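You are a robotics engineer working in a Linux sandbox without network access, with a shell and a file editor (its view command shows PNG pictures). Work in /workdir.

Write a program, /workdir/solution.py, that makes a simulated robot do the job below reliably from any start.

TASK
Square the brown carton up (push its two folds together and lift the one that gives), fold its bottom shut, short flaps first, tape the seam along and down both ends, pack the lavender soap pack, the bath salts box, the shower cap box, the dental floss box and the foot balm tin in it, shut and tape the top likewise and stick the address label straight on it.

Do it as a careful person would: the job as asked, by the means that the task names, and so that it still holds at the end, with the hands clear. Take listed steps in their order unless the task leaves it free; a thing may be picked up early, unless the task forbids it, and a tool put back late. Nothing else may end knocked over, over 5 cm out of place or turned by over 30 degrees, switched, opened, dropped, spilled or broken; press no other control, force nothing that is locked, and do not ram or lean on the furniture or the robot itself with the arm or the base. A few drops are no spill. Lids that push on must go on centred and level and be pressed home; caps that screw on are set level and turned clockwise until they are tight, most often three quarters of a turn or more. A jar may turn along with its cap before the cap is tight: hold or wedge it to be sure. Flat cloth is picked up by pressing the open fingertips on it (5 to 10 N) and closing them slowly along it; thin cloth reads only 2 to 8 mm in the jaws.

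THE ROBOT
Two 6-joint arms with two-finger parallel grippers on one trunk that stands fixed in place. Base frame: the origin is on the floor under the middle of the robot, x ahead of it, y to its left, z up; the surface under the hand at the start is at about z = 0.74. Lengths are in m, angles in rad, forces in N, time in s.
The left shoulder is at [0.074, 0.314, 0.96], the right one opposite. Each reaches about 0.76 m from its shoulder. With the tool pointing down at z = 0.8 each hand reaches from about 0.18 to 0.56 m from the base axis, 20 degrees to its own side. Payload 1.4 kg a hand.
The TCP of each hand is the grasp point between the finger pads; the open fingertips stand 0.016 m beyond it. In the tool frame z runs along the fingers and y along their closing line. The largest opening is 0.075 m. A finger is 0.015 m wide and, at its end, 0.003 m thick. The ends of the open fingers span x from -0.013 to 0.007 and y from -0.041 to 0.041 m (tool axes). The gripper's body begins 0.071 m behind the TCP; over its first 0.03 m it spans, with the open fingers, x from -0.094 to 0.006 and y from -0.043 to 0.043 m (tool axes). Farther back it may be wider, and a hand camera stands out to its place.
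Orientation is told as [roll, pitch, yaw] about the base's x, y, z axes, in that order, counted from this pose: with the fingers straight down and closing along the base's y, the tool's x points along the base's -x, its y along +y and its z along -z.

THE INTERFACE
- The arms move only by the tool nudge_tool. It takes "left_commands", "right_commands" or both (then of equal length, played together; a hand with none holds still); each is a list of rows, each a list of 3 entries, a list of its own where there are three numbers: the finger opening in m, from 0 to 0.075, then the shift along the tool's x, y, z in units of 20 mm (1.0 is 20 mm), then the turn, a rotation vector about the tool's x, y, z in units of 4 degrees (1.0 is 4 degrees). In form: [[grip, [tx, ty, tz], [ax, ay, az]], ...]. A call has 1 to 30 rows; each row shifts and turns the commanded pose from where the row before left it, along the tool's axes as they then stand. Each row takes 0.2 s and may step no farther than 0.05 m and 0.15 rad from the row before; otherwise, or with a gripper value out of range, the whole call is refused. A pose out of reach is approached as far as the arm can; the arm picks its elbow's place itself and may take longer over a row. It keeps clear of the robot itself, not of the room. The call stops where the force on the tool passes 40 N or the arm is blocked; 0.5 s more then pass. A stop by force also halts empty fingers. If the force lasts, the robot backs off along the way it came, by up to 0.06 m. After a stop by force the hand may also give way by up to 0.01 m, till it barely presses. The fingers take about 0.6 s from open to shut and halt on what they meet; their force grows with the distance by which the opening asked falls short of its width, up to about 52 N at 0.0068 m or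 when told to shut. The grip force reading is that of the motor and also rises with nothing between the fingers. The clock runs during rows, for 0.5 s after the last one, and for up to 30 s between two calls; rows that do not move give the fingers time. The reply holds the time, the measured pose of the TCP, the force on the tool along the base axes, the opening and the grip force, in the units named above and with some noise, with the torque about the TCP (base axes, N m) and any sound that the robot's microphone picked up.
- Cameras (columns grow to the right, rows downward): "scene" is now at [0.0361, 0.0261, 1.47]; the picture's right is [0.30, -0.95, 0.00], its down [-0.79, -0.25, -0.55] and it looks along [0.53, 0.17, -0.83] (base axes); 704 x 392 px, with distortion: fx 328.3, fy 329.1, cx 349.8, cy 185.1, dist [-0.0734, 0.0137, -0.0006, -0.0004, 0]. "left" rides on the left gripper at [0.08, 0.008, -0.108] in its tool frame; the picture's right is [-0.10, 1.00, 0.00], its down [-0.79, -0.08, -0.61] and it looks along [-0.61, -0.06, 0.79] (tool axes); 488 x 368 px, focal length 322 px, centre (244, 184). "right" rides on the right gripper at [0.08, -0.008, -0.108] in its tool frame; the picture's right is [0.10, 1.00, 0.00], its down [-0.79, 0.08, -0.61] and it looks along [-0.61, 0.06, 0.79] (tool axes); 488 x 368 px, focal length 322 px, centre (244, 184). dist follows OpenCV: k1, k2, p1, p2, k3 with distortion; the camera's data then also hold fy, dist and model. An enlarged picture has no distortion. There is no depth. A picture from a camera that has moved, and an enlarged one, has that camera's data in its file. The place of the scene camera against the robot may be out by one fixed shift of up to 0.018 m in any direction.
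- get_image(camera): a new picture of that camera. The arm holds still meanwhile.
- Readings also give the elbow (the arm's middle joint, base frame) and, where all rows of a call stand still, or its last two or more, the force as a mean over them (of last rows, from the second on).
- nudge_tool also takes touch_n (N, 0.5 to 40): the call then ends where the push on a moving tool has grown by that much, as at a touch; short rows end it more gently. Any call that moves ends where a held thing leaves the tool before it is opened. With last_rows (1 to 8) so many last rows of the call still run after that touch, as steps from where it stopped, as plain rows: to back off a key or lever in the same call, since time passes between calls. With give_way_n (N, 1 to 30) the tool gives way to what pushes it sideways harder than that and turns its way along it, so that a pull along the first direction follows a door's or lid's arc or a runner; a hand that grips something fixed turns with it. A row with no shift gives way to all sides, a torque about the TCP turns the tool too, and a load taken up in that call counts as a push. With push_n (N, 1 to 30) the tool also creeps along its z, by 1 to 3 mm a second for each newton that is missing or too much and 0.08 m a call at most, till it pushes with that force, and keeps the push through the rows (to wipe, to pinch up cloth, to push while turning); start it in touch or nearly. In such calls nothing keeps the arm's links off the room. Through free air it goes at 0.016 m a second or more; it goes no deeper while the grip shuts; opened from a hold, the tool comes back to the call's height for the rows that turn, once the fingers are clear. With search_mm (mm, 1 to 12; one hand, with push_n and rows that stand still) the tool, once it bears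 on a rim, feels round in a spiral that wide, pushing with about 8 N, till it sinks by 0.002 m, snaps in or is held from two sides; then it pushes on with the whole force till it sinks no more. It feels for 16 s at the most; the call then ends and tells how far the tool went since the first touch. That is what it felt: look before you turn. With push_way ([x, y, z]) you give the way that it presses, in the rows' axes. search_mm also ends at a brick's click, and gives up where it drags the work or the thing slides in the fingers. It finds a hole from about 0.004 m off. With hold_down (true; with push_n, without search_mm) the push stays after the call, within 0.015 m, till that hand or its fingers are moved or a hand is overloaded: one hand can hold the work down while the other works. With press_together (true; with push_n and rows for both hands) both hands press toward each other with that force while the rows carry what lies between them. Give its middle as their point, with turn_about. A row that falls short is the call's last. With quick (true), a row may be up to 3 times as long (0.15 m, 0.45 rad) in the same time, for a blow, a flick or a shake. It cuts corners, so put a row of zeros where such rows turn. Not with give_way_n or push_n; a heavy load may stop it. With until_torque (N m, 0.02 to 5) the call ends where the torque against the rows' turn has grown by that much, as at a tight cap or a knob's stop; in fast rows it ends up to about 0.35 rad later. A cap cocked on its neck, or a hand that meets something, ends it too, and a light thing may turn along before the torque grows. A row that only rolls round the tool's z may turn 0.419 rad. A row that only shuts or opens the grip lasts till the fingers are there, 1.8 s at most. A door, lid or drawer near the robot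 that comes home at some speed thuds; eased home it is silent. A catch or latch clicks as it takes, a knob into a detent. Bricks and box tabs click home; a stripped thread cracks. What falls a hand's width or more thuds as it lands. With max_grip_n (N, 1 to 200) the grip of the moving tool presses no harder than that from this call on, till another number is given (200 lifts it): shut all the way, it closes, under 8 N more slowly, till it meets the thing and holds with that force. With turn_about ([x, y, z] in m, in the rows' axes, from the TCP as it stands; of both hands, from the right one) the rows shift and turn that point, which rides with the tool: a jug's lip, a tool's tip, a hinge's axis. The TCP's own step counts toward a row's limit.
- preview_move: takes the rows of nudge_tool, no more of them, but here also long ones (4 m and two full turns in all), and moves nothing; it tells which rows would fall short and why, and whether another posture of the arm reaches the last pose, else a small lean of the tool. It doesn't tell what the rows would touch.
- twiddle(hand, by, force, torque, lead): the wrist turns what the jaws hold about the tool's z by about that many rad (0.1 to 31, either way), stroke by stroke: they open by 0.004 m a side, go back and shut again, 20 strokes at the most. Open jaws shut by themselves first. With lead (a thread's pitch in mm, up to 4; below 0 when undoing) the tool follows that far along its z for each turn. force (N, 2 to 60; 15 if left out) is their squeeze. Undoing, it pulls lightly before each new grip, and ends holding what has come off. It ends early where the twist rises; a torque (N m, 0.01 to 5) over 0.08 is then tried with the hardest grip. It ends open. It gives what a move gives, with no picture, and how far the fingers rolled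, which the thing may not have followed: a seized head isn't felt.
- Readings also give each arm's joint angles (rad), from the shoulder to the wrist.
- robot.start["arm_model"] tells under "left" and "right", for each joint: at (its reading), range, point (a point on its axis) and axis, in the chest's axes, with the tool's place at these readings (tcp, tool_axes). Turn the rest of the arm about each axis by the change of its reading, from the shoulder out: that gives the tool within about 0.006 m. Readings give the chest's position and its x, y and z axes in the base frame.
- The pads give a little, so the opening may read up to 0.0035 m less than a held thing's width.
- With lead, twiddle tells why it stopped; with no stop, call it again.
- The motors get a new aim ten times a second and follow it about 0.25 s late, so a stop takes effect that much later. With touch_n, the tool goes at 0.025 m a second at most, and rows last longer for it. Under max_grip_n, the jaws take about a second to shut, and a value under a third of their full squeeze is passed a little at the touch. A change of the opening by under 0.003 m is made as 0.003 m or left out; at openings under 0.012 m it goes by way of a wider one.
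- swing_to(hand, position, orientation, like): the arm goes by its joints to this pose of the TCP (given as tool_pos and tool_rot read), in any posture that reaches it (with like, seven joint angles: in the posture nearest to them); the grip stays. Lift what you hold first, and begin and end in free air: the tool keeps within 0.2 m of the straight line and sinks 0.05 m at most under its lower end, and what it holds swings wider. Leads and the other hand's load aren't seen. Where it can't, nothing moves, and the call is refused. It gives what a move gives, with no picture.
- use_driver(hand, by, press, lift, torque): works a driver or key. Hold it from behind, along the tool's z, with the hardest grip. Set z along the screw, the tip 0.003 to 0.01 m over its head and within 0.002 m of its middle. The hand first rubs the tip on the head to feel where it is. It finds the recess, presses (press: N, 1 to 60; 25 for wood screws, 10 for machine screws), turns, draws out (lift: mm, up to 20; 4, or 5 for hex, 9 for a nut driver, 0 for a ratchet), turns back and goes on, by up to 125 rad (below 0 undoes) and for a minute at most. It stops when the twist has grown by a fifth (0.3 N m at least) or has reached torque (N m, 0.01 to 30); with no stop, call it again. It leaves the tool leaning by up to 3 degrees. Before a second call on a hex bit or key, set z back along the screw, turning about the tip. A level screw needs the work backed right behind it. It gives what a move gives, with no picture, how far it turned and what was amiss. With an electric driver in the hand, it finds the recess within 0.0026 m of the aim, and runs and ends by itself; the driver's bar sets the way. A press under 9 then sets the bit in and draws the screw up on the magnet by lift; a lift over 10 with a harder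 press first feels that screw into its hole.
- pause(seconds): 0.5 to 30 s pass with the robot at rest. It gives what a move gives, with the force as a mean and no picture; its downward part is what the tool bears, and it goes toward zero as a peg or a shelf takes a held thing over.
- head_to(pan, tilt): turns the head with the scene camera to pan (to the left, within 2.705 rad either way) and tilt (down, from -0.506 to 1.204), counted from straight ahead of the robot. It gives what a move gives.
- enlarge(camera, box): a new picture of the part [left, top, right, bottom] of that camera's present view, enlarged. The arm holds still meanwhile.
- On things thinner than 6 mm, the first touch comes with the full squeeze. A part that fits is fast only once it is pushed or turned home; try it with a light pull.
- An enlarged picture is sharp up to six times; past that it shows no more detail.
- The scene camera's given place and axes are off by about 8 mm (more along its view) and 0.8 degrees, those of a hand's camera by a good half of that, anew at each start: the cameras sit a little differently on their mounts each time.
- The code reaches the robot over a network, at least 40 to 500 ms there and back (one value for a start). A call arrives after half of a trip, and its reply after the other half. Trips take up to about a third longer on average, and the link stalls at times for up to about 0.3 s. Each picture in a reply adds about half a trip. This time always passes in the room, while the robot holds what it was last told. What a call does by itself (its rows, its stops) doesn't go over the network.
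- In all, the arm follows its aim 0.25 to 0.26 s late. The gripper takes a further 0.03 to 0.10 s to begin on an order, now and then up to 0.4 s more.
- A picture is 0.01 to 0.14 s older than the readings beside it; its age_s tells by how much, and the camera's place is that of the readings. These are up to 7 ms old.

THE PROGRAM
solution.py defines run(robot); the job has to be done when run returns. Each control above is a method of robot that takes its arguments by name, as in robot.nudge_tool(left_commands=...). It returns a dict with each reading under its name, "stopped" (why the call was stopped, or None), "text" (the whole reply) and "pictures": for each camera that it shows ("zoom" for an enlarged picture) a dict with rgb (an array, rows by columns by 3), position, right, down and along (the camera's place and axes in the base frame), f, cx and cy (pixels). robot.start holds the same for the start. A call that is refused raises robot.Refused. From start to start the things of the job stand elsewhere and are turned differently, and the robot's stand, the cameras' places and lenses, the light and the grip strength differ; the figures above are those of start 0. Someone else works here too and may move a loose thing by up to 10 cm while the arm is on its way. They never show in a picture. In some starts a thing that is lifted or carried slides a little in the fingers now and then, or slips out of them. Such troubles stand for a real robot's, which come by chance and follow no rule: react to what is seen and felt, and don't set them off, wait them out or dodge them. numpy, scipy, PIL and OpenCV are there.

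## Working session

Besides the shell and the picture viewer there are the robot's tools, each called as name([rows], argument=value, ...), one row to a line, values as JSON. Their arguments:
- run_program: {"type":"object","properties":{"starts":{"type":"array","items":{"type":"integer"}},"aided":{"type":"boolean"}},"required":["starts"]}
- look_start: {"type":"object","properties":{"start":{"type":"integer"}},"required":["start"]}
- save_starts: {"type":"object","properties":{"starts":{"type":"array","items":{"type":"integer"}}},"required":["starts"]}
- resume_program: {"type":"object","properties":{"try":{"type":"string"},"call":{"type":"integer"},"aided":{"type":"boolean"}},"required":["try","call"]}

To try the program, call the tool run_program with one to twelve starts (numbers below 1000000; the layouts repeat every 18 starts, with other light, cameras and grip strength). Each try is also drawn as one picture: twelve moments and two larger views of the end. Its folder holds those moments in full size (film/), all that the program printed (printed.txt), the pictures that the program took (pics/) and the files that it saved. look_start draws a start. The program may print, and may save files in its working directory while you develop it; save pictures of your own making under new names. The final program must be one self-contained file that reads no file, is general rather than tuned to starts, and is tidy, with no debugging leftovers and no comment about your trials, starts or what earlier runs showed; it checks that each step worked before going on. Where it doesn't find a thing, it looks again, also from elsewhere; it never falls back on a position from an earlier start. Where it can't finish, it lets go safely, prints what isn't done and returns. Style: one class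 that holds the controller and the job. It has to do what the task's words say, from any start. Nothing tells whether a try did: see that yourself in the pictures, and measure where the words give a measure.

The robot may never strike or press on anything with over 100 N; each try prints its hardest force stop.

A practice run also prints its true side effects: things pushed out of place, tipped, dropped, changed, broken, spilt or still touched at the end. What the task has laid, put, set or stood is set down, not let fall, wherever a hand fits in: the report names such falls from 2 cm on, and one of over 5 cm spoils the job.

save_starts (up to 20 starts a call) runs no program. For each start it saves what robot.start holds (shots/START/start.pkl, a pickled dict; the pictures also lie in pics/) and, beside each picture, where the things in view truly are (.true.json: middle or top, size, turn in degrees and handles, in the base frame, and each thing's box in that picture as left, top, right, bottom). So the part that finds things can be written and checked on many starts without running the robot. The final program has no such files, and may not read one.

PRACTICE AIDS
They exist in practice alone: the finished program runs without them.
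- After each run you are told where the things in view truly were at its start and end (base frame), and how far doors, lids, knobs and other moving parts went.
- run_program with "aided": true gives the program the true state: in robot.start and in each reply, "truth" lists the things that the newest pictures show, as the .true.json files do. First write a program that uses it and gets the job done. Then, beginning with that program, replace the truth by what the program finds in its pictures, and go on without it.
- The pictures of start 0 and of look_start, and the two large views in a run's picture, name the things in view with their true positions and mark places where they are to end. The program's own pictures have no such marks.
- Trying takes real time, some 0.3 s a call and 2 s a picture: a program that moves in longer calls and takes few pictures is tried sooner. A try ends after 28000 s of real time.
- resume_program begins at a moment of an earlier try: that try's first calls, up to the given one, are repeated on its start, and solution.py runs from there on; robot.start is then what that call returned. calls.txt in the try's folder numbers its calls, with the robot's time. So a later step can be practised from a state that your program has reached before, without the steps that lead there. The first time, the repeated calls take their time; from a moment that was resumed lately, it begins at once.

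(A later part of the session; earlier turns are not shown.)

```bash
cd /workdir && cat src/c_finding.py src/c_vision.py
```

```text
    # ---------------------------------------------------------------- finding things

    def fit_room(self, picture):
        """The workplace's frame that fits the lines in a picture best, and how well (1 is perfect)."""
        logs = np.log(cv2.GaussianBlur(picture['rgb'], (0, 0), 1.2) + 4)
        signs = np.dstack([logs.mean(2) / 0.5, (logs[..., 0] - logs[..., 2]) / 0.1])
        signs[picture['clear'] < 1] = np.nan
        grid = np.arange(-1.2, 1.2, 0.005)
        plan = sample(signs, project(picture, vec(grid[:, None], grid, TABLE)), np.nan)
        points, outward, kinds = np.hstack([np.broadcast_arrays(np.linspace(a, b, count),
                                                                1j * (a - b) / abs(a - b), kind)
                                            for a, b, count, kind in TABLE_LINES])

        def beside(x, y, yaw, gap):
            cells = (x + 1j * y + np.exp(1j * yaw * DEG) * (points + gap * outward)) / 0.005 + 240.5 + 240.5j
            return plan[(*(np.clip(part, 0, 479).astype(int) for part in (cells.real, cells.imag)),
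                         kinds.real.astype(int))]

        def rating(*frame, gaps=(0.006, 0.016)):
            steps = [beside(*frame, gap) - beside(*frame, -gap) for gap in gaps]
            return np.nan_to_num(np.clip(steps, -1, 1)).mean((0, -1))

        frames = vec(*np.meshgrid(np.arange(0.2, 0.8, 0.02), np.arange(-0.5, 0.5, 0.02), np.arange(-60, 61, 4)))
        rates = np.array([rating(*part.reshape(-1, 3).T[..., None], gaps=[0.02]) for part in frames])
        likely, leeway = frames.reshape(-1, 3)[np.argsort(-rates.ravel())[:4]], vec(0.03, 0.03, 5)
        frame, rate = max((self.search(rating, np.c_[one - leeway, one + leeway]) for one in likely),
                          key=lambda fit: fit[1])
        return flat_pose(*frame), rate / max(np.isfinite(beside(*frame, 0.016) - beside(*frame, -0.016)).mean(), 0.65)

    def on_table(self, points):
        """How far points lie within the table's open edges."""
        x, y, _ = np.moveaxis(apply(inv(self.table), points), -1, 0)
        return np.minimum(x - TABLE_FRONT, TABLE_LEFT - y)

    def locate(self, name, picture, shape=None):
        """The pose of a thing on the table, or None. Goods that have been gripped may have fallen onto another face."""
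        if name not in GOODS:
            misfit, T = self.match(name, picture, LOOKS[name][3] if shape is None else shape)
        else:
            faces = ([0, 1, 2], [0, 2, 1], [1, 2, 0]) if name in self.homes else ()
            sizes = [self.sizes[name]] + [GOODS[name][face] for face in faces]
            fits = [self.match(name, picture, hull_of(name, size)) for size in sizes]
            best = np.argmin([misfit * (1.4 if k else 1) for k, (misfit, _) in enumerate(fits)])
            misfit, T = fits[best]
            if misfit < 0.06:
                self.sizes[name] = sizes[best]
            if best: print('?face', name, r1(sizes[best]), r1([f[0] for f in fits]))
        self.misfit = misfit
        return T if misfit < 0.06 else None

    def match(self, name, picture, shape):
        """The misfit and the pose with which a shape (points of its hull) best covers a patch of a thing's colour."""
        hue, spread, levels, _ = LOOKS[name]
        hues, saturation, light = colours(picture['rgb'])
        rows, columns = np.indices(light.shape)
        ground, spots = (on_level(picture, vec(columns, rows), TABLE + z) for z in (0, shape[:, 2].max()))
        inside = (np.maximum(self.on_table(ground), self.on_table(spots)) > -0.04) & (picture['clear'] > 0)
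        inside &= block_distance(self.room['furniture'][0], spots) > -0.06
        inside &= apply(inv(self.table), spots)[..., 0] < TABLE_BACK + 0.06
        if name == 'label':
            strength = np.exp(light - np.median(light[inside & (saturation < 0.25)])) * (saturation < 0.3)
        else:
            strength = saturation * (np.abs(wrap(hues - hue)) < spread) * ((saturation < 0.78) | (name != 'carton'))
        area, fits = cv2.contourArea(cv2.convexHull(shape[:, :2].astype(np.float32))), []
        link = int(picture['f'] * (0.06 if name == 'gun' else 0.006) / (picture['pose'][2, 3] - TABLE)) + 1
        for level in levels:
            mask = cv2.morphologyEx((inside & (strength > level)).astype(np.uint8), cv2.MORPH_OPEN, np.ones((3, 3)))
            count, groups, stats, _ = cv2.connectedComponentsWithStats(cv2.dilate(mask, np.ones((link, link))))
            for group in 1 + np.argsort(-stats[1:, cv2.CC_STAT_AREA])[:8]:
                pixels = cv2.convexHull(cv2.findNonZero(mask * (groups == group)))[:, 0]
                covered = cv2.contourArea(spots[pixels[:, 1], pixels[:, 0], :2].astype(np.float32))
                if 0.3 < covered / area < 3.5:
                    T, misfit, plain = fit_hull(picture, pixels.astype(float), shape)
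                    fits.append((misfit / np.sqrt(area) + 0.03 * (1 - plain), T))
        misfit, T = min(fits, key=lambda fit: fit[0], default=(1, None))
        return misfit, T if T is None else self.right_way_round(name, picture, light, T)

    def right_way_round(self, name, picture, light, T):
        """Turns a pose round where the dark mark lies at the other end: the carton's slots, the label's feeder."""
        if name == 'carton':
            marks = vec(np.linspace(-0.047, -0.023, 25)[:, None], np.r_[-0.115:-0.06:0.005, 0.06:0.115:0.005], 0.008)
        elif name == 'label':
            marks = vec(np.linspace(-0.046, -0.034, 7)[:, None], np.linspace(-0.025, 0.025, 40), FEEDER_TOP)
        else:
            return T

        def mark(T):
            pixels = project(picture, apply(T, marks))
            values = np.where(sample(picture['clear'], pixels) > 0.99, sample(light, pixels), np.nan)
            if name == 'label':
                return np.nan_to_num(np.abs(np.diff(values))).mean()
            return np.nan_to_num(values[:-10] + values[10:] - 2 * values[5:-5]).mean(1).max()

        return max(T, T @ spun(Z, 180), key=mark)

    def put(self, name, T):
        self.things[name] = T
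        if name == 'carton':
            self.carton = lying(*T[:2, 3], yaw_of(T))
        else:
            self.room[name] = placed(T, SHAPES.get(name) or [box_of(self.sizes[name])])

    def views(self, name):
        """Pictures in which to look for a thing: where it was, then all over the table, then from the hands."""
        spots = apply(self.table, vec(-0.08, vec(-0.2, 0.2, -0.6), 0))
        if name in self.things:
            yield self.scene_picture(place(self.things[name]), 0.24 if name in ('carton', 'gun') else 0.15)
            spots = np.vstack([place(self.things[name]), spots])
        self.park(*HANDS)
        for spot in spots:
            yield self.scene_picture(spot, 0.28)
        for spot in spots:
            hand = 'left' if spot[1] > 0 else 'right'
            for q in self.viewpoints(hand, spot, 2):
                self.travel(hand, forward(hand, q))
                yield self.hand_picture(hand)
            self.park(hand)

    def find(self, name):
        """The pose of a thing on the table, from new pictures."""
        for picture in self.views(name):
            T = self.locate(name, picture)
            if T is not None:
                self.put(name, T)
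                self.dfound(name, picture)
                return T
        raise Trouble(f'the {name} is nowhere to be seen')

    def still_there(self, name, hand):
        """Takes a close look from the hand that is about to take a thing, and tells whether it lies as expected.

        Where that look does not show one of the goods well, the hand makes way for the scene camera and comes back.
        """
        part, offset = ('handle', moved(-0.088, HANDLE_Y, 0)) if name == 'gun' else (name, np.eye(4))
        before, size, hover = self.things[name] @ offset, self.sizes.get(name, Y), self.aimed(hand)

        def accepted(T, leeway):
            if T is None or self.sizes.get(name, Y) is not size:
                return False
            period = 1 if size[0] == size[1] else 90 if 0 < size[0] - size[1] < 0.006 else 180
            turn = wrap(yaw_of(T) - yaw_of(before), period)
            if np.linalg.norm(place(T) - place(before)) > leeway or abs(turn) > 12:
                return False
            self.put(name, flat_pose(*T[:2, 3], yaw_of(before) + turn) @ inv(offset))
            return True

        picture = self.hand_picture(hand)
        if accepted(close := self.locate(part, picture), 0.03):
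            self.dfound(name, picture)
            return True
        print('?still', name, close is not None and r1(place(close) - place(before)), self.misfit)
        self.park(hand)
        if accepted(self.find(name) @ offset, 0.008) and close is None and name in GOODS:
            self.travel(hand, hover)
            return True
        return False

    def find_room(self):
        table, rate = self.fit_room(self.scene_picture())
        print('!room', r1(table[:2, 3]), r1([yaw_of(table), rate * 100], 1))
        found = rate > 0.55 - 0.025 * self.failures
        if found:
            self.table, self.room['furniture'] = table, placed(table, FURNITURE)
        return found

    def look_round(self):
        """Finds the workplace, calibrates arms and cameras, and finds all the things of the job."""
        self.park(*HANDS)
        for pan in (self.state['head pan, tilt'][0], 0, -0.8, 0.8):
            self.turn_head(pan)
            if self.find_room():
                break
        else:
            raise Trouble('the table is nowhere to be seen')
        x, y, _ = apply(self.table, (-0.08, -0.19, 0))
        self.turn_head(np.arctan2(y, x))
        self.room['unknown'] = [block((TABLE_FRONT, -1, 0), (1, TABLE_LEFT, 0.08), self.table)]
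        for _ in range(3):
            self.find('carton')
            if self.calibrate():
                break
        else:
            raise Trouble('the cameras do not agree on where the carton is')
        self.find_room()
        pictures = [self.scene_picture(apply(self.table, (x, y, 0)), 0.27) for x, y in ((-0.15, 0.17), (0, -0.5))]
        for name in THINGS:
            T = self.locate(name, pictures[name not in GOODS])
            if T is None:
                self.find(name)
            else:
                self.put(name, T)
                self.dfound(name, pictures[name not in GOODS])
        del self.room['unknown']

    # ---------------------------------------------------------------- pictures

    def camera_of(self, picture, errors=None):
        """Where a picture's camera truly was, given the errors of the joints and of the mounts."""
        errors, hand = self.errors if errors is None else errors, picture['hand']
        if hand is None:
            T = picture['given']
            return pose(T[:3, 3] + errors['scene'][:3], from_rotvec(errors['scene'][3:]) @ T[:3, :3])
        joints, shift, turn = np.split(errors[hand], (6, 9), -1)
        return forward(hand, picture['joints'] + joints) @ picture['given'] @ pose(shift, from_rotvec(turn))

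    def prepare(self, raw, hand):
        picture = {key: raw[key] for key in ('f', 'cx', 'cy')}
        rgb = balanced(raw['rgb'])
        picture.update(rgb=rgb, hand=hand, given=camera_pose(raw), card=card_map(rgb), warm=rgb[..., 0] - rgb[..., 2])
        if hand:
            picture['joints'] = self.joints(hand) - self.errors[hand][:6]
            picture['given'] = inv(self.read_pose(hand)) @ picture['given']
        picture['pose'] = self.camera_of(picture)
        clear = np.pad(np.ones(np.array(rgb.shape[:2]) - 2, np.float32), 1)
        for arm in HANDS:
            centres, radii = arm_balls(arm, self.joints(arm), self.state[arm + '_grip_width'], self.held[arm])
            seen = apply(inv(picture['pose']), centres)
            margin = np.where(seen[:, 2] < 0.2, 0.008 - 0.9 * radii, 0.005) if arm == hand else 0.009
            sizes = (radii + margin) * np.linalg.norm(seen, axis=1) / seen[:, 2] ** 2
            rims = picture['f'] * sizes[:, None, None] * ring(0, 0, 0, 1, 12)[:, :2]
            discs = project(picture, centres)[:, None] + rims
            for group in LIMBS[5 * (arm == hand):] + [[i] for i in range(LIMBS[-1][-1] + 1, len(radii))]:
                group = [i for i in group if seen[i, 2] > max(radii[i], 0.45 * np.linalg.norm(seen[i]))]
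                if group:
                    hull = cv2.convexHull(np.clip(discs[group].reshape(-1, 2), -9999, 9999).astype(np.int32))
                    cv2.fillConvexPoly(clear, hull, 0)
        if hand is None:
            cv2.fillConvexPoly(clear, cv2.convexHull(project(picture, corners_of([PLATE])).astype(np.int32)), 0)
        picture['clear'] = clear
        return picture

    def hand_picture(self, hand):
        self.state.update(self.robot.get_image(camera=hand))
        return self.prepare(self.state['pictures'][hand], hand)

    def turn_head(self, pan):
        self.state.update(self.robot.head_to(pan=float(pan), tilt=1.0))
        raw = self.robot.get_image(camera='scene')['pictures']['scene']
        self.overview = self.prepare(raw, None)

    def scene_picture(self, point=None, radius=0.25):
        """An undistorted picture of the scene camera: all of it, or what lies round a point."""
        size = vec(*self.overview['rgb'].shape[1::-1])
        middle, half = size / 2, size / 2
        if point is not None:
            distance = np.linalg.norm(point - self.overview['pose'][:3, 3])
            half = np.minimum(self.overview['f'] * radius / distance * vec(1.3, 1), half)
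            middle = np.clip(project(self.overview, point), half, size - half)
        box = [int(v) for v in np.r_[middle - half, middle + half]]
        self.state.update(self.robot.enlarge(camera='scene', box=box))
        return self.prepare(self.state['pictures']['zoom'], None)

    def fit_outline(self, pictures, model, x, spread, reaches, cameras=None, first=None):
        """Fits x so that the outline of the blocks model(x) lies on the edges of card in the pictures.

        spread is the expected error of x; first may be a better x to begin with.
        Gives x and, for each picture, the share of the outline that was found.
        """
        guess, spread = np.array(x, float), np.array(spread, float)
        scaled, shares = ((guess if first is None else first) - guess) / spread, [0] * len(pictures)

        def views(x):
            return [{**p, 'pose': cameras(p, x)} for p in pictures] if cameras else pictures

        for reach in reaches:
            x = guess + scaled * spread
            blocks, found = model(x), []
            for k, picture in enumerate(views(x)):
                numbers, points, normals, pixels = outline(picture, blocks)
                offsets, good = find_edges(picture, pixels, normals, reach)
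                visible = sample(picture['clear'], pixels[:, None] + normals[:, None] * vec(-4, 4)[:, None]).min(1)
                shares[k] = (good & (np.abs(offsets) < 2)).sum() / max((visible > 0.99).sum(), 20)
                found.append([a[good] for a in (numbers, points, normals, pixels + normals * offsets[:, None])])
            width = max(1.0, reach / 4)

            def residuals(scaled):
                x = guess + scaled * spread
                frames, parts = np.array([T for T, _ in model(x)]), [scaled]
                for picture, (numbers, points, normals, targets) in zip(views(x), found):
                    world = np.einsum('nij,nj->ni', frames[numbers, :3, :3], points) + frames[numbers, :3, 3]
                    miss = ((project(picture, world) - targets) * normals).sum(1) / width
                    parts.append(0.4 * np.sign(miss) * np.sqrt(np.log1p(miss ** 2)))
                return np.concatenate(parts)

            scaled = least_squares(residuals, scaled, max_nfev=8, diff_step=None).x
        return guess + scaled * spread, shares

    def survey(self, pictures, shift=(0.01, 0.01, 0), turn=(0, 0, 4), shear=0, flaps=0, reaches=(20, 12, 6, 3, 3)):
        """Corrects the carton's place, turn (base axes), shear and flaps, each known to within the given spread.

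        Gives for each picture the share of the carton's outline that it shows.
        """
        spread = np.r_[shift, turn, shear, (np.zeros((2, 4)) + flaps).ravel()]
        free, known = spread > 0, np.r_[np.zeros(6), self.shear, self.flaps.ravel()]

        def state(x):
            full = known.copy()
            full[free] = x
            frame = pose(place(self.carton) + full[:3], from_rotvec(full[3:6] * DEG) @ self.carton[:3, :3])
            return frame, full[6], full[7:].reshape(2, 4)

        def model(x):
            frame, *shape = state(x)
            return placed(frame, carton_panels(*shape))

        x, shares = self.fit_outline(pictures, model, known[free], spread[free], reaches)
        self.carton, self.shear, self.flaps = state(x)
        print('!survey', r1(place(self.carton)), r1([yaw_of(self.carton), self.shear], 1), r1(self.flaps, 1), r1(shares, 100),'front',r1(place(self.carton@wall_frame(self.shear,0)@moved(0,-CARD/2,0))))
        return shares

    def read_flaps(self, picture, leeway=180):
        """Corrects the upper flaps' angles by the flutes in their free edges. Tells which flaps show them."""
        light, shown = np.where(picture['clear'] > 0, np.log(picture['rgb'].mean(2) + 8), np.nan), np.zeros(4, bool)
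        brown = cv2.dilate(picture['card'], np.ones((5, 5)))
        for wall, expected in enumerate(self.flaps[UPPER]):
            trials, half = np.arange(-70, (70, 100)[wall % 2]), (LENGTH, WIDTH)[wall % 2] / 2 - 0.012
            points = apply(self.carton @ flap_frame(self.shear, wall, trials),
                           vec(np.arange(-half, half, 0.001), 0, FLAP))
            edge, card = (sample(image, project(picture, points), np.nan) for image in (light, brown))
            ripple = np.abs(edge[:, :-8] + edge[:, 8:] - 2 * edge[:, 4:-4]) * card[:, 4:-4]
            away = np.abs(trials - expected)
            ripple = np.nanmedian(np.pad(ripple, ((0, 0), (0, 15))), 1) * (away < leeway) / (1 + away / 200)
            shown[wall] = ripple.max() > 0.36
            self.flaps[UPPER, wall] = trials[ripple.argmax()] if shown[wall] else expected
            print('!ripple' * (wall == 0), f'{trials[ripple.argmax()]}({ripple.max() * 100:.0f})', end='\n' * (wall == 3))
        return shown

    def confirm(self):
        """Makes sure that the carton is still where it is thought to be. Gives the picture."""
        before, picture = self.carton, self.scene_picture(place(self.carton), 0.24)
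        if self.survey([picture], (0.006, 0.006, 0), (0, 0, 3))[0] < 0.55:
            self.carton = before
            raise Trouble('the carton has been moved')
        return picture

    # ---------------------------------------------------------------- calibration

    def looking(self, hand, point, azimuth, tilt, spin, distance):
        """The tool pose from which the hand's camera sees a point above the fingers, looking in a given way."""
        camera = pose(point) @ leaning(azimuth, tilt, spin) @ moved(0, 0, TIP - distance) @ spun(X, -14)
        return camera @ inv(self.mounts[hand])

    def viewpoints(self, hand, point, count, tilt=50):
        """Well spread joint angles from which the hand's camera sees a point above the fingers."""
        draw = self.random.uniform((-130, 0, 0, 0.34), (130, tilt, 360, 0.44), (600, 4)).T
        q, margin = inverse(hand, self.looking(hand, point, *draw))
        q = q[margin > 0.15]
        q = q[self.clearance(hand, q, more=self.panels()) > 0.05]
        chosen = [self.aim[hand]]
        while len(chosen) <= min(count, len(q)):
            chosen.append(q[np.linalg.norm((q[:, None] - chosen) * vec(2, 2, 2, 1, 1, 0.6), axis=2).min(1).argmax()])
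        return sorted(chosen[1:], key=lambda one: one[5])

    def rough_errors(self, pictures, spread):
        """The further joint errors with which the carton's outline best bounds the card in a hand's pictures."""
        hand, panels, views = pictures[0]['hand'], self.panels(), []
        for picture in pictures:
            numbers, points, normals, _ = outline(picture, panels, 0.008)
            points = np.reshape([apply(panels[number][0], point) for number, point in zip(numbers, points)], (-1, 3))
            views.append((picture, np.where(picture['clear'] > 0, picture['card'], np.nan), points, normals))

        def rating(*errors):
            errors, total = np.hstack(errors), 0
            for picture, card, points, normals in views:
                camera = self.camera_of(picture, {hand: self.errors[hand] + np.pad(errors, ((0, 0), (0, 6)))})
                pixels = project({**picture, 'pose': camera}, points)
                steps = [sample(card, pixels - gap * normals, np.nan) - sample(card, pixels + gap * normals, np.nan)
                         for gap in (3, 8, 20)]
                total += np.nansum(steps, (0, 2)) / (np.isfinite(steps).sum((0, 2)) + 30)
            return total - 0.015 * ((errors / spread) ** 2).sum(1)

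        return self.search(rating, np.outer(spread, (-3, 3)))[0]

    def calibrate(self):
        """Finds the errors of joints and cameras from pictures of the flat carton. Tells whether these agree."""
        middle, panels = place(self.carton), carton_panels(FLAT)
        pictures = [self.scene_picture(middle, 0.24)]
        for hand in HANDS:
            views = self.viewpoints(hand, middle, 6)
            if len(views) < 3:
                raise Trouble(f'the {hand} hand has no view of the carton')
            for q in views:
                self.travel(hand, forward(hand, q))
                pictures.append(self.hand_picture(hand))
            self.park(hand)
        pictures.append(self.scene_picture(middle, 0.24))

        def errors(x):
            return {'scene': x[3:9], 'left': x[9:21], 'right': x[21:33]}

        def model(x):
            return placed(lying(*x[:3]), panels)

        guess = np.r_[middle[:2], yaw_of(self.carton), np.zeros(30)]
        first = np.concatenate([guess[:3], self.errors['scene']] + [
            self.errors[hand] + np.r_[self.rough_errors([p for p in pictures if p['hand'] == hand], ARM_ERRORS[:6]),
                                      np.zeros(6)]
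            for hand in HANDS])
        x, shares = self.fit_outline(pictures, model, guess, np.r_[0.03, 0.03, 3, [0.008] * 6, ARM_ERRORS, ARM_ERRORS],
                                     (24, 16, 10, 6, 4, 3), lambda p, x: self.camera_of(p, errors(x)), first)
        print('!cal', r1(shares, 100), r1(x[:2]), round(x[2], 1), r1(x[3:]))
        for hand in HANDS:
            self.aim[hand] = self.aim[hand] + errors(x)[hand][:6] - self.errors[hand][:6]
        self.carton, self.errors = lying(*x[:3]), errors(x)
        self.overview['pose'] = self.camera_of(self.overview)
        agreeing = [picture['hand'] for picture, share in zip(pictures, shares) if share > 0.6]
        return agreeing.count(None) == 2 and min(map(agreeing.count, HANDS)) >= 3

    def park(self, *hands):
        for hand in hands:
            rest = moved(0.25, 0.42 * SIDE[hand], 1.0) @ leaning(25 * SIDE[hand], 5)
            if np.linalg.norm(place(self.aimed(hand)) - place(rest)) > 0.02:
                self.travel(hand, rest)
                self.synchronise(hand)

    def look_over(self, flaps=4, shear=3):
        """Takes both arms out of the view and finds the standing carton anew: near where it was, else anywhere.

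        Its flaps and its shear may have changed by about so many degrees, and shut flaps may have sprung open.
        """
        def survey(spread):
            return self.survey([picture], (0.012, 0.012, 0), (0, 0, 5), shear, spread * (self.flaps < 75) * [[1], [0]],
                               (30, 20, 12, 6, 3, 3))[0]

        self.park(*HANDS)
        before, foot, shut = (self.carton, self.shear, self.flaps), flat_pose(*self.carton[:2, 3], 0), self.is_shut()
        shape = apply(inv(foot), corners_of(self.panels()))
        for attempt in range(3):
            picture = self.scene_picture(place(self.carton), 0.24 + 0.06 * attempt)
            T = self.locate('carton', picture, shape) if attempt else foot
            if T is not None:
                self.carton = flat_pose(*T[:2, 3], wrap(yaw_of(T), 180)) @ inv(foot) @ self.carton
                survey(flaps)
                shown = self.read_flaps(picture)
                if shut and (attempt == 2 or shown[::2].any()):
                    self.flaps[UPPER, ::2] = 55
                share = survey(np.where(shown, 1.5, flaps))
                self.read_flaps(picture)
                self.rep('seen',0)
                if share > 0.7:
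                    return
            print('?look again', self.misfit)
            self.carton, self.shear, self.flaps = before
        raise Trouble('the carton does not stand as it should')
```

```bash
cd /workdir && cat src/d_square.py src/w_job.py
```

```text
    # ---------------------------------------------------------------- squaring the carton up

    def panels(self):
        return [] if self.carton is None else placed(self.carton, carton_panels(self.shear, self.flaps))

    def under_hinge(self):
        """The table under the middle of the flat carton's back flap's hinge: y away from its edge, z up."""
        middle = place(self.carton @ flap_frame(FLAT, BACK, 0))
        return flat_pose(*middle[:2], yaw_of(self.carton))

    def slide(self, goal, period, top, reach):
        """Both hands press on the carton's top, within a reach of its middle, and slide it toward a goal."""
        start, (middle, half) = (*self.carton[:2, 3], yaw_of(self.carton)), self.hull()
        foot = inv(flat_pose(*start))
        walls = placed(foot, self.panels()[:4])

        def ways(counts, x, y, turn, bow_x, bow_y, *presses):
            keys = [start, start, ((start[0] + x) / 2 + bow_x, (start[1] + y) / 2 + bow_y, start[2] + turn / 2),
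                    (x, y, start[2] + turn)]
            feet = flat_pose(*glide(keys, counts))
            return feet, {hand: feet @ moved(along, across, top) @ leaning(*lean)
                          for hand, (along, across, *lean) in zip(HANDS, (presses[:5], presses[5:]))}

        def rating(x, y, turn, *choice):
            feet, poses = ways((2, 2, 2), x, y, turn, *choice)
            feet = joined(feet, feet[:, -1:])
            poses = {hand: raised(joined(way, way[:, -1:]), vec(0.04, 0, 0, 0, 0, 0, 0.04))
                     for hand, way in poses.items()}
            options = dict(push=-SLIDING * Z, opening=0, more=placed(feet, walls[:4 * (top > 0.05)]))
            room = np.min([self.rate('left', poses['left'], other=inverse('right', poses['right'])[0], **options),
                           self.rate('right', poses['right'], other=False, **options),
                           self.berth(feet[:, 2:-1] @ foot @ self.carton @ middle, half) + 0.018], 0)
            miss = (np.hypot(x - goal[0], y - goal[1]) + 0.002 * np.abs(wrap(start[2] + turn - goal[2], period))
                    + 0.2 * np.hypot(*choice[:2]))
            narrow = np.maximum(1.4 * reach[0] - np.abs(choice[2] - choice[7]), 0)
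            return np.minimum(room, 0.012) - (0.05 * miss + 0.05 * narrow + 2e-5 * (choice[5] + choice[10]))[:, 0]

        press = [(-reach[0], reach[0]), (-reach[1], reach[1]), (-180, 180), (0, 35), (-180, 180)]
        leeway = np.outer((0.08, 0.1, 25, 0.08, 0.08), (-1, 1))
        near = vec(*goal[:2], wrap(goal[2] - start[2], period), 0, 0)[:, None] + leeway
        choice, rate = self.search(rating, list(near) + press * 2, 0.005)
        print('!slide', np.round(choice, 2), r1([rate]))
        self.demand(rate + 0.01, 'slide the carton')
        if np.hypot(*(choice[:2] - start[:2])) + 0.002 * abs(choice[2]) < 0.012:
            return
        feet, poses = ways((1, 9, 9), *choice)
        for hand in HANDS:
            self.travel(hand, raised(poses[hand][0], 0.04), 0)
        self.play({hand: self.steps(hand, raised(poses[hand][0], vec(0.025, 0.012, 0.004, 0))) for hand in HANDS})
        pushes = {hand: SLIDING * (0.3 * unit(np.diff(place(way), axis=0, prepend=place(way[:1]) + Z)) - Z)
                  for hand, way in poses.items()}
        self.play({hand: self.steps(hand, joined(way, way[-1], way[-1]), push=np.r_[pushes[hand], [-SLIDING * Z] * 2])
                   for hand, way in poses.items()})
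        self.play({hand: self.steps(hand, raised(poses[hand][-1], vec(0, 0.015, 0.04))) for hand in HANDS})
        self.carton = feet[-1] @ foot @ self.carton

    def find_flat(self):
        self.park(*HANDS)
        self.things['carton'] = self.carton
        self.find('carton')
        self.survey([self.scene_picture(place(self.carton), 0.24)])

    def pinch(self, along, side, skew, roll, opening=0.071):
        """The tool with one fingertip at the back flap's hinge, rolled about that hinge."""
        rolled = self.under_hinge() @ moved(0, 0, 0.008) @ spun(-X, roll) @ moved(along, -0.0052, 0.0036 - 0.04 * along)
        return rolled @ spun(X, 7) @ leaning(90 + 90 * np.sign(side), skew) @ pose(Z * TIP - contact(side, opening))

    def plan_pinch(self):
        """The numbers of the pinch that rolls the farthest, and whether it has room and rolls far enough."""
        def rating(along, side, skew, roll):
            room = self.rate('right', self.pinch(along, side, skew, roll * vec(0, 0.5, 1)), push=-PINCH_PRESS * Z,
                             opening=OPEN)
            return np.minimum(room - 0.008, 0) * 1e4 + (roll + 8 * np.sign(side) - 0.3 * np.abs(skew - wish))[:, 0]

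        wish = self.random.uniform(10, 30) if self.failures else 25
        choice, rate = self.search(rating, [(-0.01, 0.055), (-1, 1), (0, 30), (25, 60)])
        print('!pinch', r1(choice[0]), r1([*choice[1:], rate], 1))
        return choice, rate > 47

    def raise_flap(self):
        """Pinches the back flap between a fingertip at its hinge and one at its edge, and bends it up."""
        along, side, skew, roll = self.plan_pinch()[0]
        pinch = partial(self.pinch, along, side, skew)
        press = np.r_[-PINCH_PRESS * Z, contact(side, 0.071)]
        self.travel('right', raised(pinch(0, OPEN), 0.025), OPEN)
        self.glance('right')
        for _ in range(5):
            start = pinch(0, OPEN)
            self.follow('right', raised(start, vec(0.018, 0.011, 0.006, 0.003, 0.001, 0)), OPEN)
            self.move('right', start, push=np.r_[-PINCH_PRESS * Z, contact(side, OPEN)])
            self.follow('right', [pinch(0)] * 3, 0.056, press, max_grip_n=PINCH_GRIP)
            width = self.state['right_grip_width']
            self.rep('pinch',0)
            if 0.0645 < width < 0.0735:
                break
            self.follow('right', raised(start, vec(0, 0, 0.01, 0.02)), OPEN)
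            self.carton = pose((0.069 - width if width > 0.059 else -0.009) * self.under_hinge()[:3, 1]) @ self.carton
        else:
            raise Trouble('the fingers do not find the edge of the flap')
        self.play({'right': [step for angle in np.r_[np.linspace(3, roll, int(roll / 3)), [roll] * 10] for step in
                             self.steps('right', [pinch(angle)],
                                        push=np.r_[press, -self.under_hinge()[:3, 0] * angle / 150])]})
        self.rep('roll',0)
        self.move('right', self.aimed('right'), opening=OPEN, max_grip_n=200)
        self.move('right', raised(pinch(0.6 * roll, OPEN), 0.035))
        self.park('right')
        if not self.flap_is_up(rest_after(roll - 3), 13):
            raise Trouble('the back flap has not come up')

    def flap_is_up(self, angle, leeway):
        """Tells whether the flat carton's back flap stands up by about an angle, and notes how far."""
        picture = self.confirm()
        self.flaps[UPPER, BACK] = -angle
        shown = self.read_flaps(picture, leeway)[BACK]
        self.flaps *= shown & (np.arange(4) == BACK)
        return shown

    def scoop(self, along, side, skew, lean):
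        """The tool at the raised back flap for a given opening, and the depth to which it takes the flap."""
        rest = -self.flaps[UPPER, BACK] * DEG
        edge = vec(-FLAP * np.cos(rest) - 0.002, 0.0087 + FLAP * np.sin(rest))
        lowest = 0.0105 + 0.008 * np.abs(np.sin(skew * DEG))
        depth = np.minimum((edge[1] - lowest) / np.cos(lean * DEG), 0.03)
        frame = self.under_hinge() @ moved(-along, *edge) @ spun(X, lean)

        def tool(opening, short=0.0, above=0.0):
            return frame @ moved(0, opening / 2 - short, above - depth) @ leaning(90 + 90 * np.sign(side), skew)

        return tool, depth

    def holds(self, values, grips):
        """The carton's frame and the hands' poses for values of (x, y, yaw, tilt, lift, shear, front, back flap)."""
        carton, shear = standing(*values[:5]), values[5]
        return carton, {hand: carton @ flap_frame(shear, wall, values[6 + wall // 2]) @ grips[hand]
                        for hand, wall in (('left', FRONT), ('right', BACK))}

    def plan_squaring(self):
        """Chooses the two grips and the way of the carton from lying flat to standing, bent well past square."""
        lying_at = [*place(self.carton)[:2], yaw_of(self.carton), 0, 0, FLAT, 0]

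        def layout(along, side, skew, lean, left_along, left_side, left_skew, x, y, yaw, tilt, peak, turn, more, splay,
                   end_x, end_y, back):
            tool, depth = self.scoop(along, side, skew, lean)
            grips = {'right': flap_grip(along, depth, -side, skew),
                     'left': flap_grip(left_along, 0.026, left_side, left_skew)}
            keys = [lying_at + [lean - 90], lying_at + [-peak], lying_at + [-rest_after(peak)],
                    [x, y, yaw, tilt, 0, FLAT, 0, -rest_after(peak)],
                    [(2 * x + end_x) / 3, (2 * y + end_y) / 3, yaw + turn, 90, 0.015, 50, -splay, -splay],
                    [end_x, end_y, yaw + turn + more, 90, 0.015, OVERBEND, -splay, -splay],
                    [end_x, end_y, yaw + turn + more + back, 90, 0.01, 90, -splay, -splay]]
            return tool, grips, keys

        def rating(*choice):
            tool, grips, keys = layout(*choice)
            values = glide(keys, (1, 1, 3, 2, 2, 1))
            carton, poses = self.holds(values, grips)
            flaps = placed(carton, carton_panels(values[5], [[values[6], 0, values[7], 0], [0] * 4])[4:8])
            left, right, away = poses['left'][:, 4:], inverse('right', poses['right'][:, 4:])[0], moved(0, 0, -0.05)
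            rooms = np.minimum(0.014, [
                self.rate('right', tool(0.05, 0.009, vec(0, 0.045)), opening=0.05, other=False) + 0.004,
                self.rate('right', poses['right'], (), opening=0, other=False, more=flaps[:2] + flaps[3:]) + 0.004,
                self.rate('left', left, (), opening=0, other=right, more=[(T[:, 4:], half) for T, half in flaps[1:]]),
                self.rate('left', left[:, :1] @ away, (), opening=0.045, other=right[:, :1],
                          more=[(T[:, 4:5], half) for T, half in flaps[1:]]),
                *(inverse(hand, poses[hand][:, -1] @ away)[1] / 10 for hand in HANDS),
                self.free_space(carton_points(carton[:, 2:], values[5][:, 2:])) - 0.01,
                self.on_table(carton_points(carton[:, -1:], 90.0)).min((-1, -2)) - 0.005])
            return 0.7 * rooms.min(0) + 0.3 * rooms.mean(0)

        self.opening['right'] = 0
        y, least_lean = self.carton[1, 3], max(20, 57 + self.flaps[UPPER, BACK])
        choice, rate = self.search(rating, [(-0.085, -0.02), (-1, 1), (-30, 30), (least_lean, 60),
                                            (0.045, 0.09), (-1, 1), (-25, 25), (0.3, 0.5), (y - 0.12, y + 0.12),
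                                            (-160, -40), (40, 70), (70, 90), (-70, 20), (-110, 0), (0, 20),
                                            (0.32, 0.52), (-0.2, 0.1), (-30, 60)], 0.0139)
        self.opening['right'] = OPEN
        print('!plan', r1(choice[[0, 4, 7, 8, 15, 16]]), r1(choice[[1, 5]] > 0, 1), r1(choice[[2, 3, 6, 9, 10, 11, 12, 13, 14, 17]], 1), r1([rate]))
        self.demand(rate - 0.003, 'square the carton up')
        return layout(*choice)

    def shear_now(self, grips):
        """The shear that follows from where the two hands hold the front and the back flap."""
        front, back = (self.tool(hand) @ inv(grips[hand]) for hand in HANDS)
        across, along = place(back) - place(front), unit(front[:3, 0] - back[:3, 0])
        return np.arctan2(np.linalg.norm(np.cross(across, along)), across @ along) / DEG

    def carry(self, values, grips, effort=0.0):
        """Both hands carry the carton through values (see holds) and shear it with an effort in N."""
        carton, poses = self.holds(values, grips)
        way = (carton @ spun(Z, values[5]))[:, :3, 1] * np.reshape(effort, (-1, 1))
        steps = {hand: [self.steps(hand, [T], push=np.r_[-SIDE[hand] * force + 0.5 * Z, 0, 0, FLAP - 0.01])[0]
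                        for T, force in zip(poses[hand], way)] for hand in HANDS}
        self.carton = carton[-1]
        self.play(steps)

    def grip_seen(self, hand, wall):
        """How a hand holds an upper flap, by the carton's surveyed pose."""
        T = inv(self.carton @ flap_frame(self.shear, wall, self.flaps[UPPER, wall])) @ self.tool(hand)
        side, (along, _, height) = np.sign(T[0, 0]), apply(T, Z * TIP)
        skew = np.arctan2(-side * T[0, 2], -T[2, 2]) / DEG
        print('!grip', hand, r1([along, _, FLAP - height]), r1([side, skew], 1))
        return flap_grip(along, FLAP - height, side, skew)

    def join_in(self, grips):
        """The left hand takes the front flap of the carton that the right one holds up."""
        def goal():
            return self.carton @ flap_frame(FLAT, FRONT, 0) @ grips['left']

        self.travel('left', goal() @ moved(0, 0, -0.065), 0.045)
        for _ in range(3):
            pictures = [self.scene_picture(place(self.carton), 0.24), self.hand_picture('left')]
            shares = self.survey(pictures, (0.01,) * 3, (4, 4, 3), 0, [[0, 0, 5, 0], [0] * 4], (30, 20, 12, 6, 3, 3))
            self.rep('tilt',0)
            if min(shares) > 0.4:
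                grips['right'] = self.grip_seen('right', BACK)
                self.follow('left', goal() @ moved(0, 0, np.linspace(-0.045, 0, 7)))
                self.grip('left', 0)
                if self.has_flap('left'):
                    return
                self.grip('left', 0.045)
                self.move('left', goal() @ moved(0, 0, -0.065), 0.012)
        raise Trouble('the left hand does not get the front flap')

    def square_up(self):
        """Raises the back flap, lifts the carton by it, and opens it with both hands till it stays square."""
        self.shear, self.flaps = FLAT, np.zeros((2, 4))
        self.find_flat()
        for attempt in range(2):
            x, y, _ = place(self.under_hinge())
            handy = 0.35 < x < 0.49 and -0.3 < y < -0.05 and -118 < yaw_of(self.carton) < -68
            if handy and self.plan_pinch()[1] and (attempt or self.failures % 3 < 2):
                break
            self.slide((0.45, -0.1, -90 + 10 * attempt), 360, 0.007, (0.16, 0.04))
            self.find_flat()
        if not (self.failures and self.flap_is_up(38, 20)):
            self.raise_flap()
        self.rep('up',0)
        tool, grips, keys = self.plan_squaring()
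        self.travel('right', tool(0.05, 0.009, 0.045), 0.05)
        self.follow('right', tool(0.05, *glide([(0.009, 0.045), (0.009, 0), (0, 0)], (6, 3))))
        self.play({'right': [self.steps('right', [tool(opening)], opening)[0] for opening in (0.042, 0.034, 0.026)]})
        self.move('right', tool(0.018), opening=0)
        self.move('right', self.holds(glide([keys[0]] * 2, [1]), grips)[1]['right'][0], 0.008)
        self.check_flap('right')
        _, poses = self.holds(glide(keys[:3], (6, 6)), grips)
        hinge = place(inv(grips['right']) @ moved(grips['right'][0, 3], 0, 0))
        shares = vec(5, 7, 9, 10, 10, 10, 8, 6, 4, 2, 1, 0)
        pushes = np.array([np.r_[-0.8 * share * Z, hinge, -0.04 * share * self.carton[:3, 0]] for share in shares])
        self.follow('right', poses['right'][:6], push=pushes[:6])
        self.robot.pause(seconds=4)
        self.rep('bent',0.24)
        self.follow('right', poses['right'][6:], push=pushes[6:])
        carton, poses = self.holds(glide(keys[2:4], [16]), grips)
        self.follow('right', poses['right'], push=np.r_[0.5 * Z, 0, 0, 0.06])
        self.carton, self.flaps[UPPER, BACK] = carton[-1], keys[3][7]
        try:
            self.join_in(grips)
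        except Trouble:
            self.park('left')
            self.follow('right', poses['right'][::-1], push=np.r_[0.5 * Z, 0, 0, 0.06])
            self.carton = lying(*keys[0][:3])
            raise
        self.carry(glide(keys[3:5], [12]), grips, np.linspace(1, 2.5, 12))
        self.carry(glide(keys[4:6], [16]), grips, np.linspace(2.5, 4.5, 16))
        self.robot.pause(seconds=20)
        self.rep(round(self.shear_now(grips)))
        down = keys[6][:4] + [-0.004] + keys[6][5:]
        self.carry(glide(keys[5:] + [down], (14, 3)), grips, np.r_[np.linspace(4, 0, 8), [0] * 9])
        self.rep(round(self.shear_now(grips)),0)
        self.play({hand: self.steps(hand, joined(*[self.aimed(hand)] * 3), 0.04) for hand in HANDS})
        self.play({hand: self.steps(hand, self.aimed(hand) @ moved(0, 0, np.linspace(-0.01, -0.05, 5)))
                   for hand in HANDS})
        self.carton, self.shear = standing(*down[:3]), 90.0
        self.flaps[UPPER] = (-5, 0, -28, 0)
        self.look_over((3, 2, 8, 2), 8)

    # ---------------------------------------------------------------- the job

    def let_go(self):
        """Sets down what the hands carry, opens them and takes them clear."""
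        taken = [carried[0] for carried in self.carried.values() if carried]
        for hand in HANDS:
            with suppress(*self.mishaps):
                if self.carried[hand] and self.holding(hand):
                    self.lay(hand, self.things[self.carried[hand][0]])
                self.release(hand, min(self.state[hand + '_grip_width'] + 0.022, OPEN))
                if self.clearance(hand, self.aim[hand], more=self.panels()) < 0.02:
                    ways = [self.aimed(hand) @ moved(0, 0, -0.05), raised(self.aimed(hand), 0.05)]
                    self.move(hand, max(ways, key=lambda T: min(inverse(hand, T)[1], 0)), 0.012)
                self.park(hand)
        if self.shear != FLAT:
            with suppress(*self.mishaps):
                self.look_over(10, 4)
        for name in taken:
            with suppress(*self.mishaps):
                if name not in GOODS or not self.lies_in_carton(name):
                    self.find(name)

    def shutting(self, end, peak):
        return [(f'folding the short flaps of the {end}', self.fold_short_flaps, peak),
                (f'folding the front flap of the {end}', self.crease, FRONT),
                (f'folding the back flap of the {end}', self.crease, BACK), (f'taping the {end}', self.tape)]

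    def work(self):
        """Does the steps in their order. A step that goes wrong is tried again."""
        steps = [('finding the things', self.look_round),
                 ('laying the tape gun ready', lambda: self.move_gun(self.turning_place())),
                 ('squaring the carton up', self.square_up), *self.shutting('bottom', 150),
                 ('turning the carton over', self.turn_over),
                 *((f'packing the {name}', self.pack, name) for row in ROWS for name in row),
                 *self.shutting('top', 138),
                 ('laying the label on', self.stick_label), ('pressing the label', self.press_label),
                 ('putting the tape gun back', lambda: self.move_gun(self.homes['gun']))]
        for number, (name, step, *arguments) in enumerate(steps):
            if self.dstep(number, name): continue
            for self.failures in range(7):
                try:
                    step(*arguments)
                    break
                except self.mishaps as trouble:
                    reason = trouble
                    self.dtrouble(trouble)
                    self.let_go()
            else:
                print(f'Not done, because {reason}:', ', '.join(name for name, *_ in steps[number:]))
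                return
        print('The carton is packed, taped and labelled.')
```

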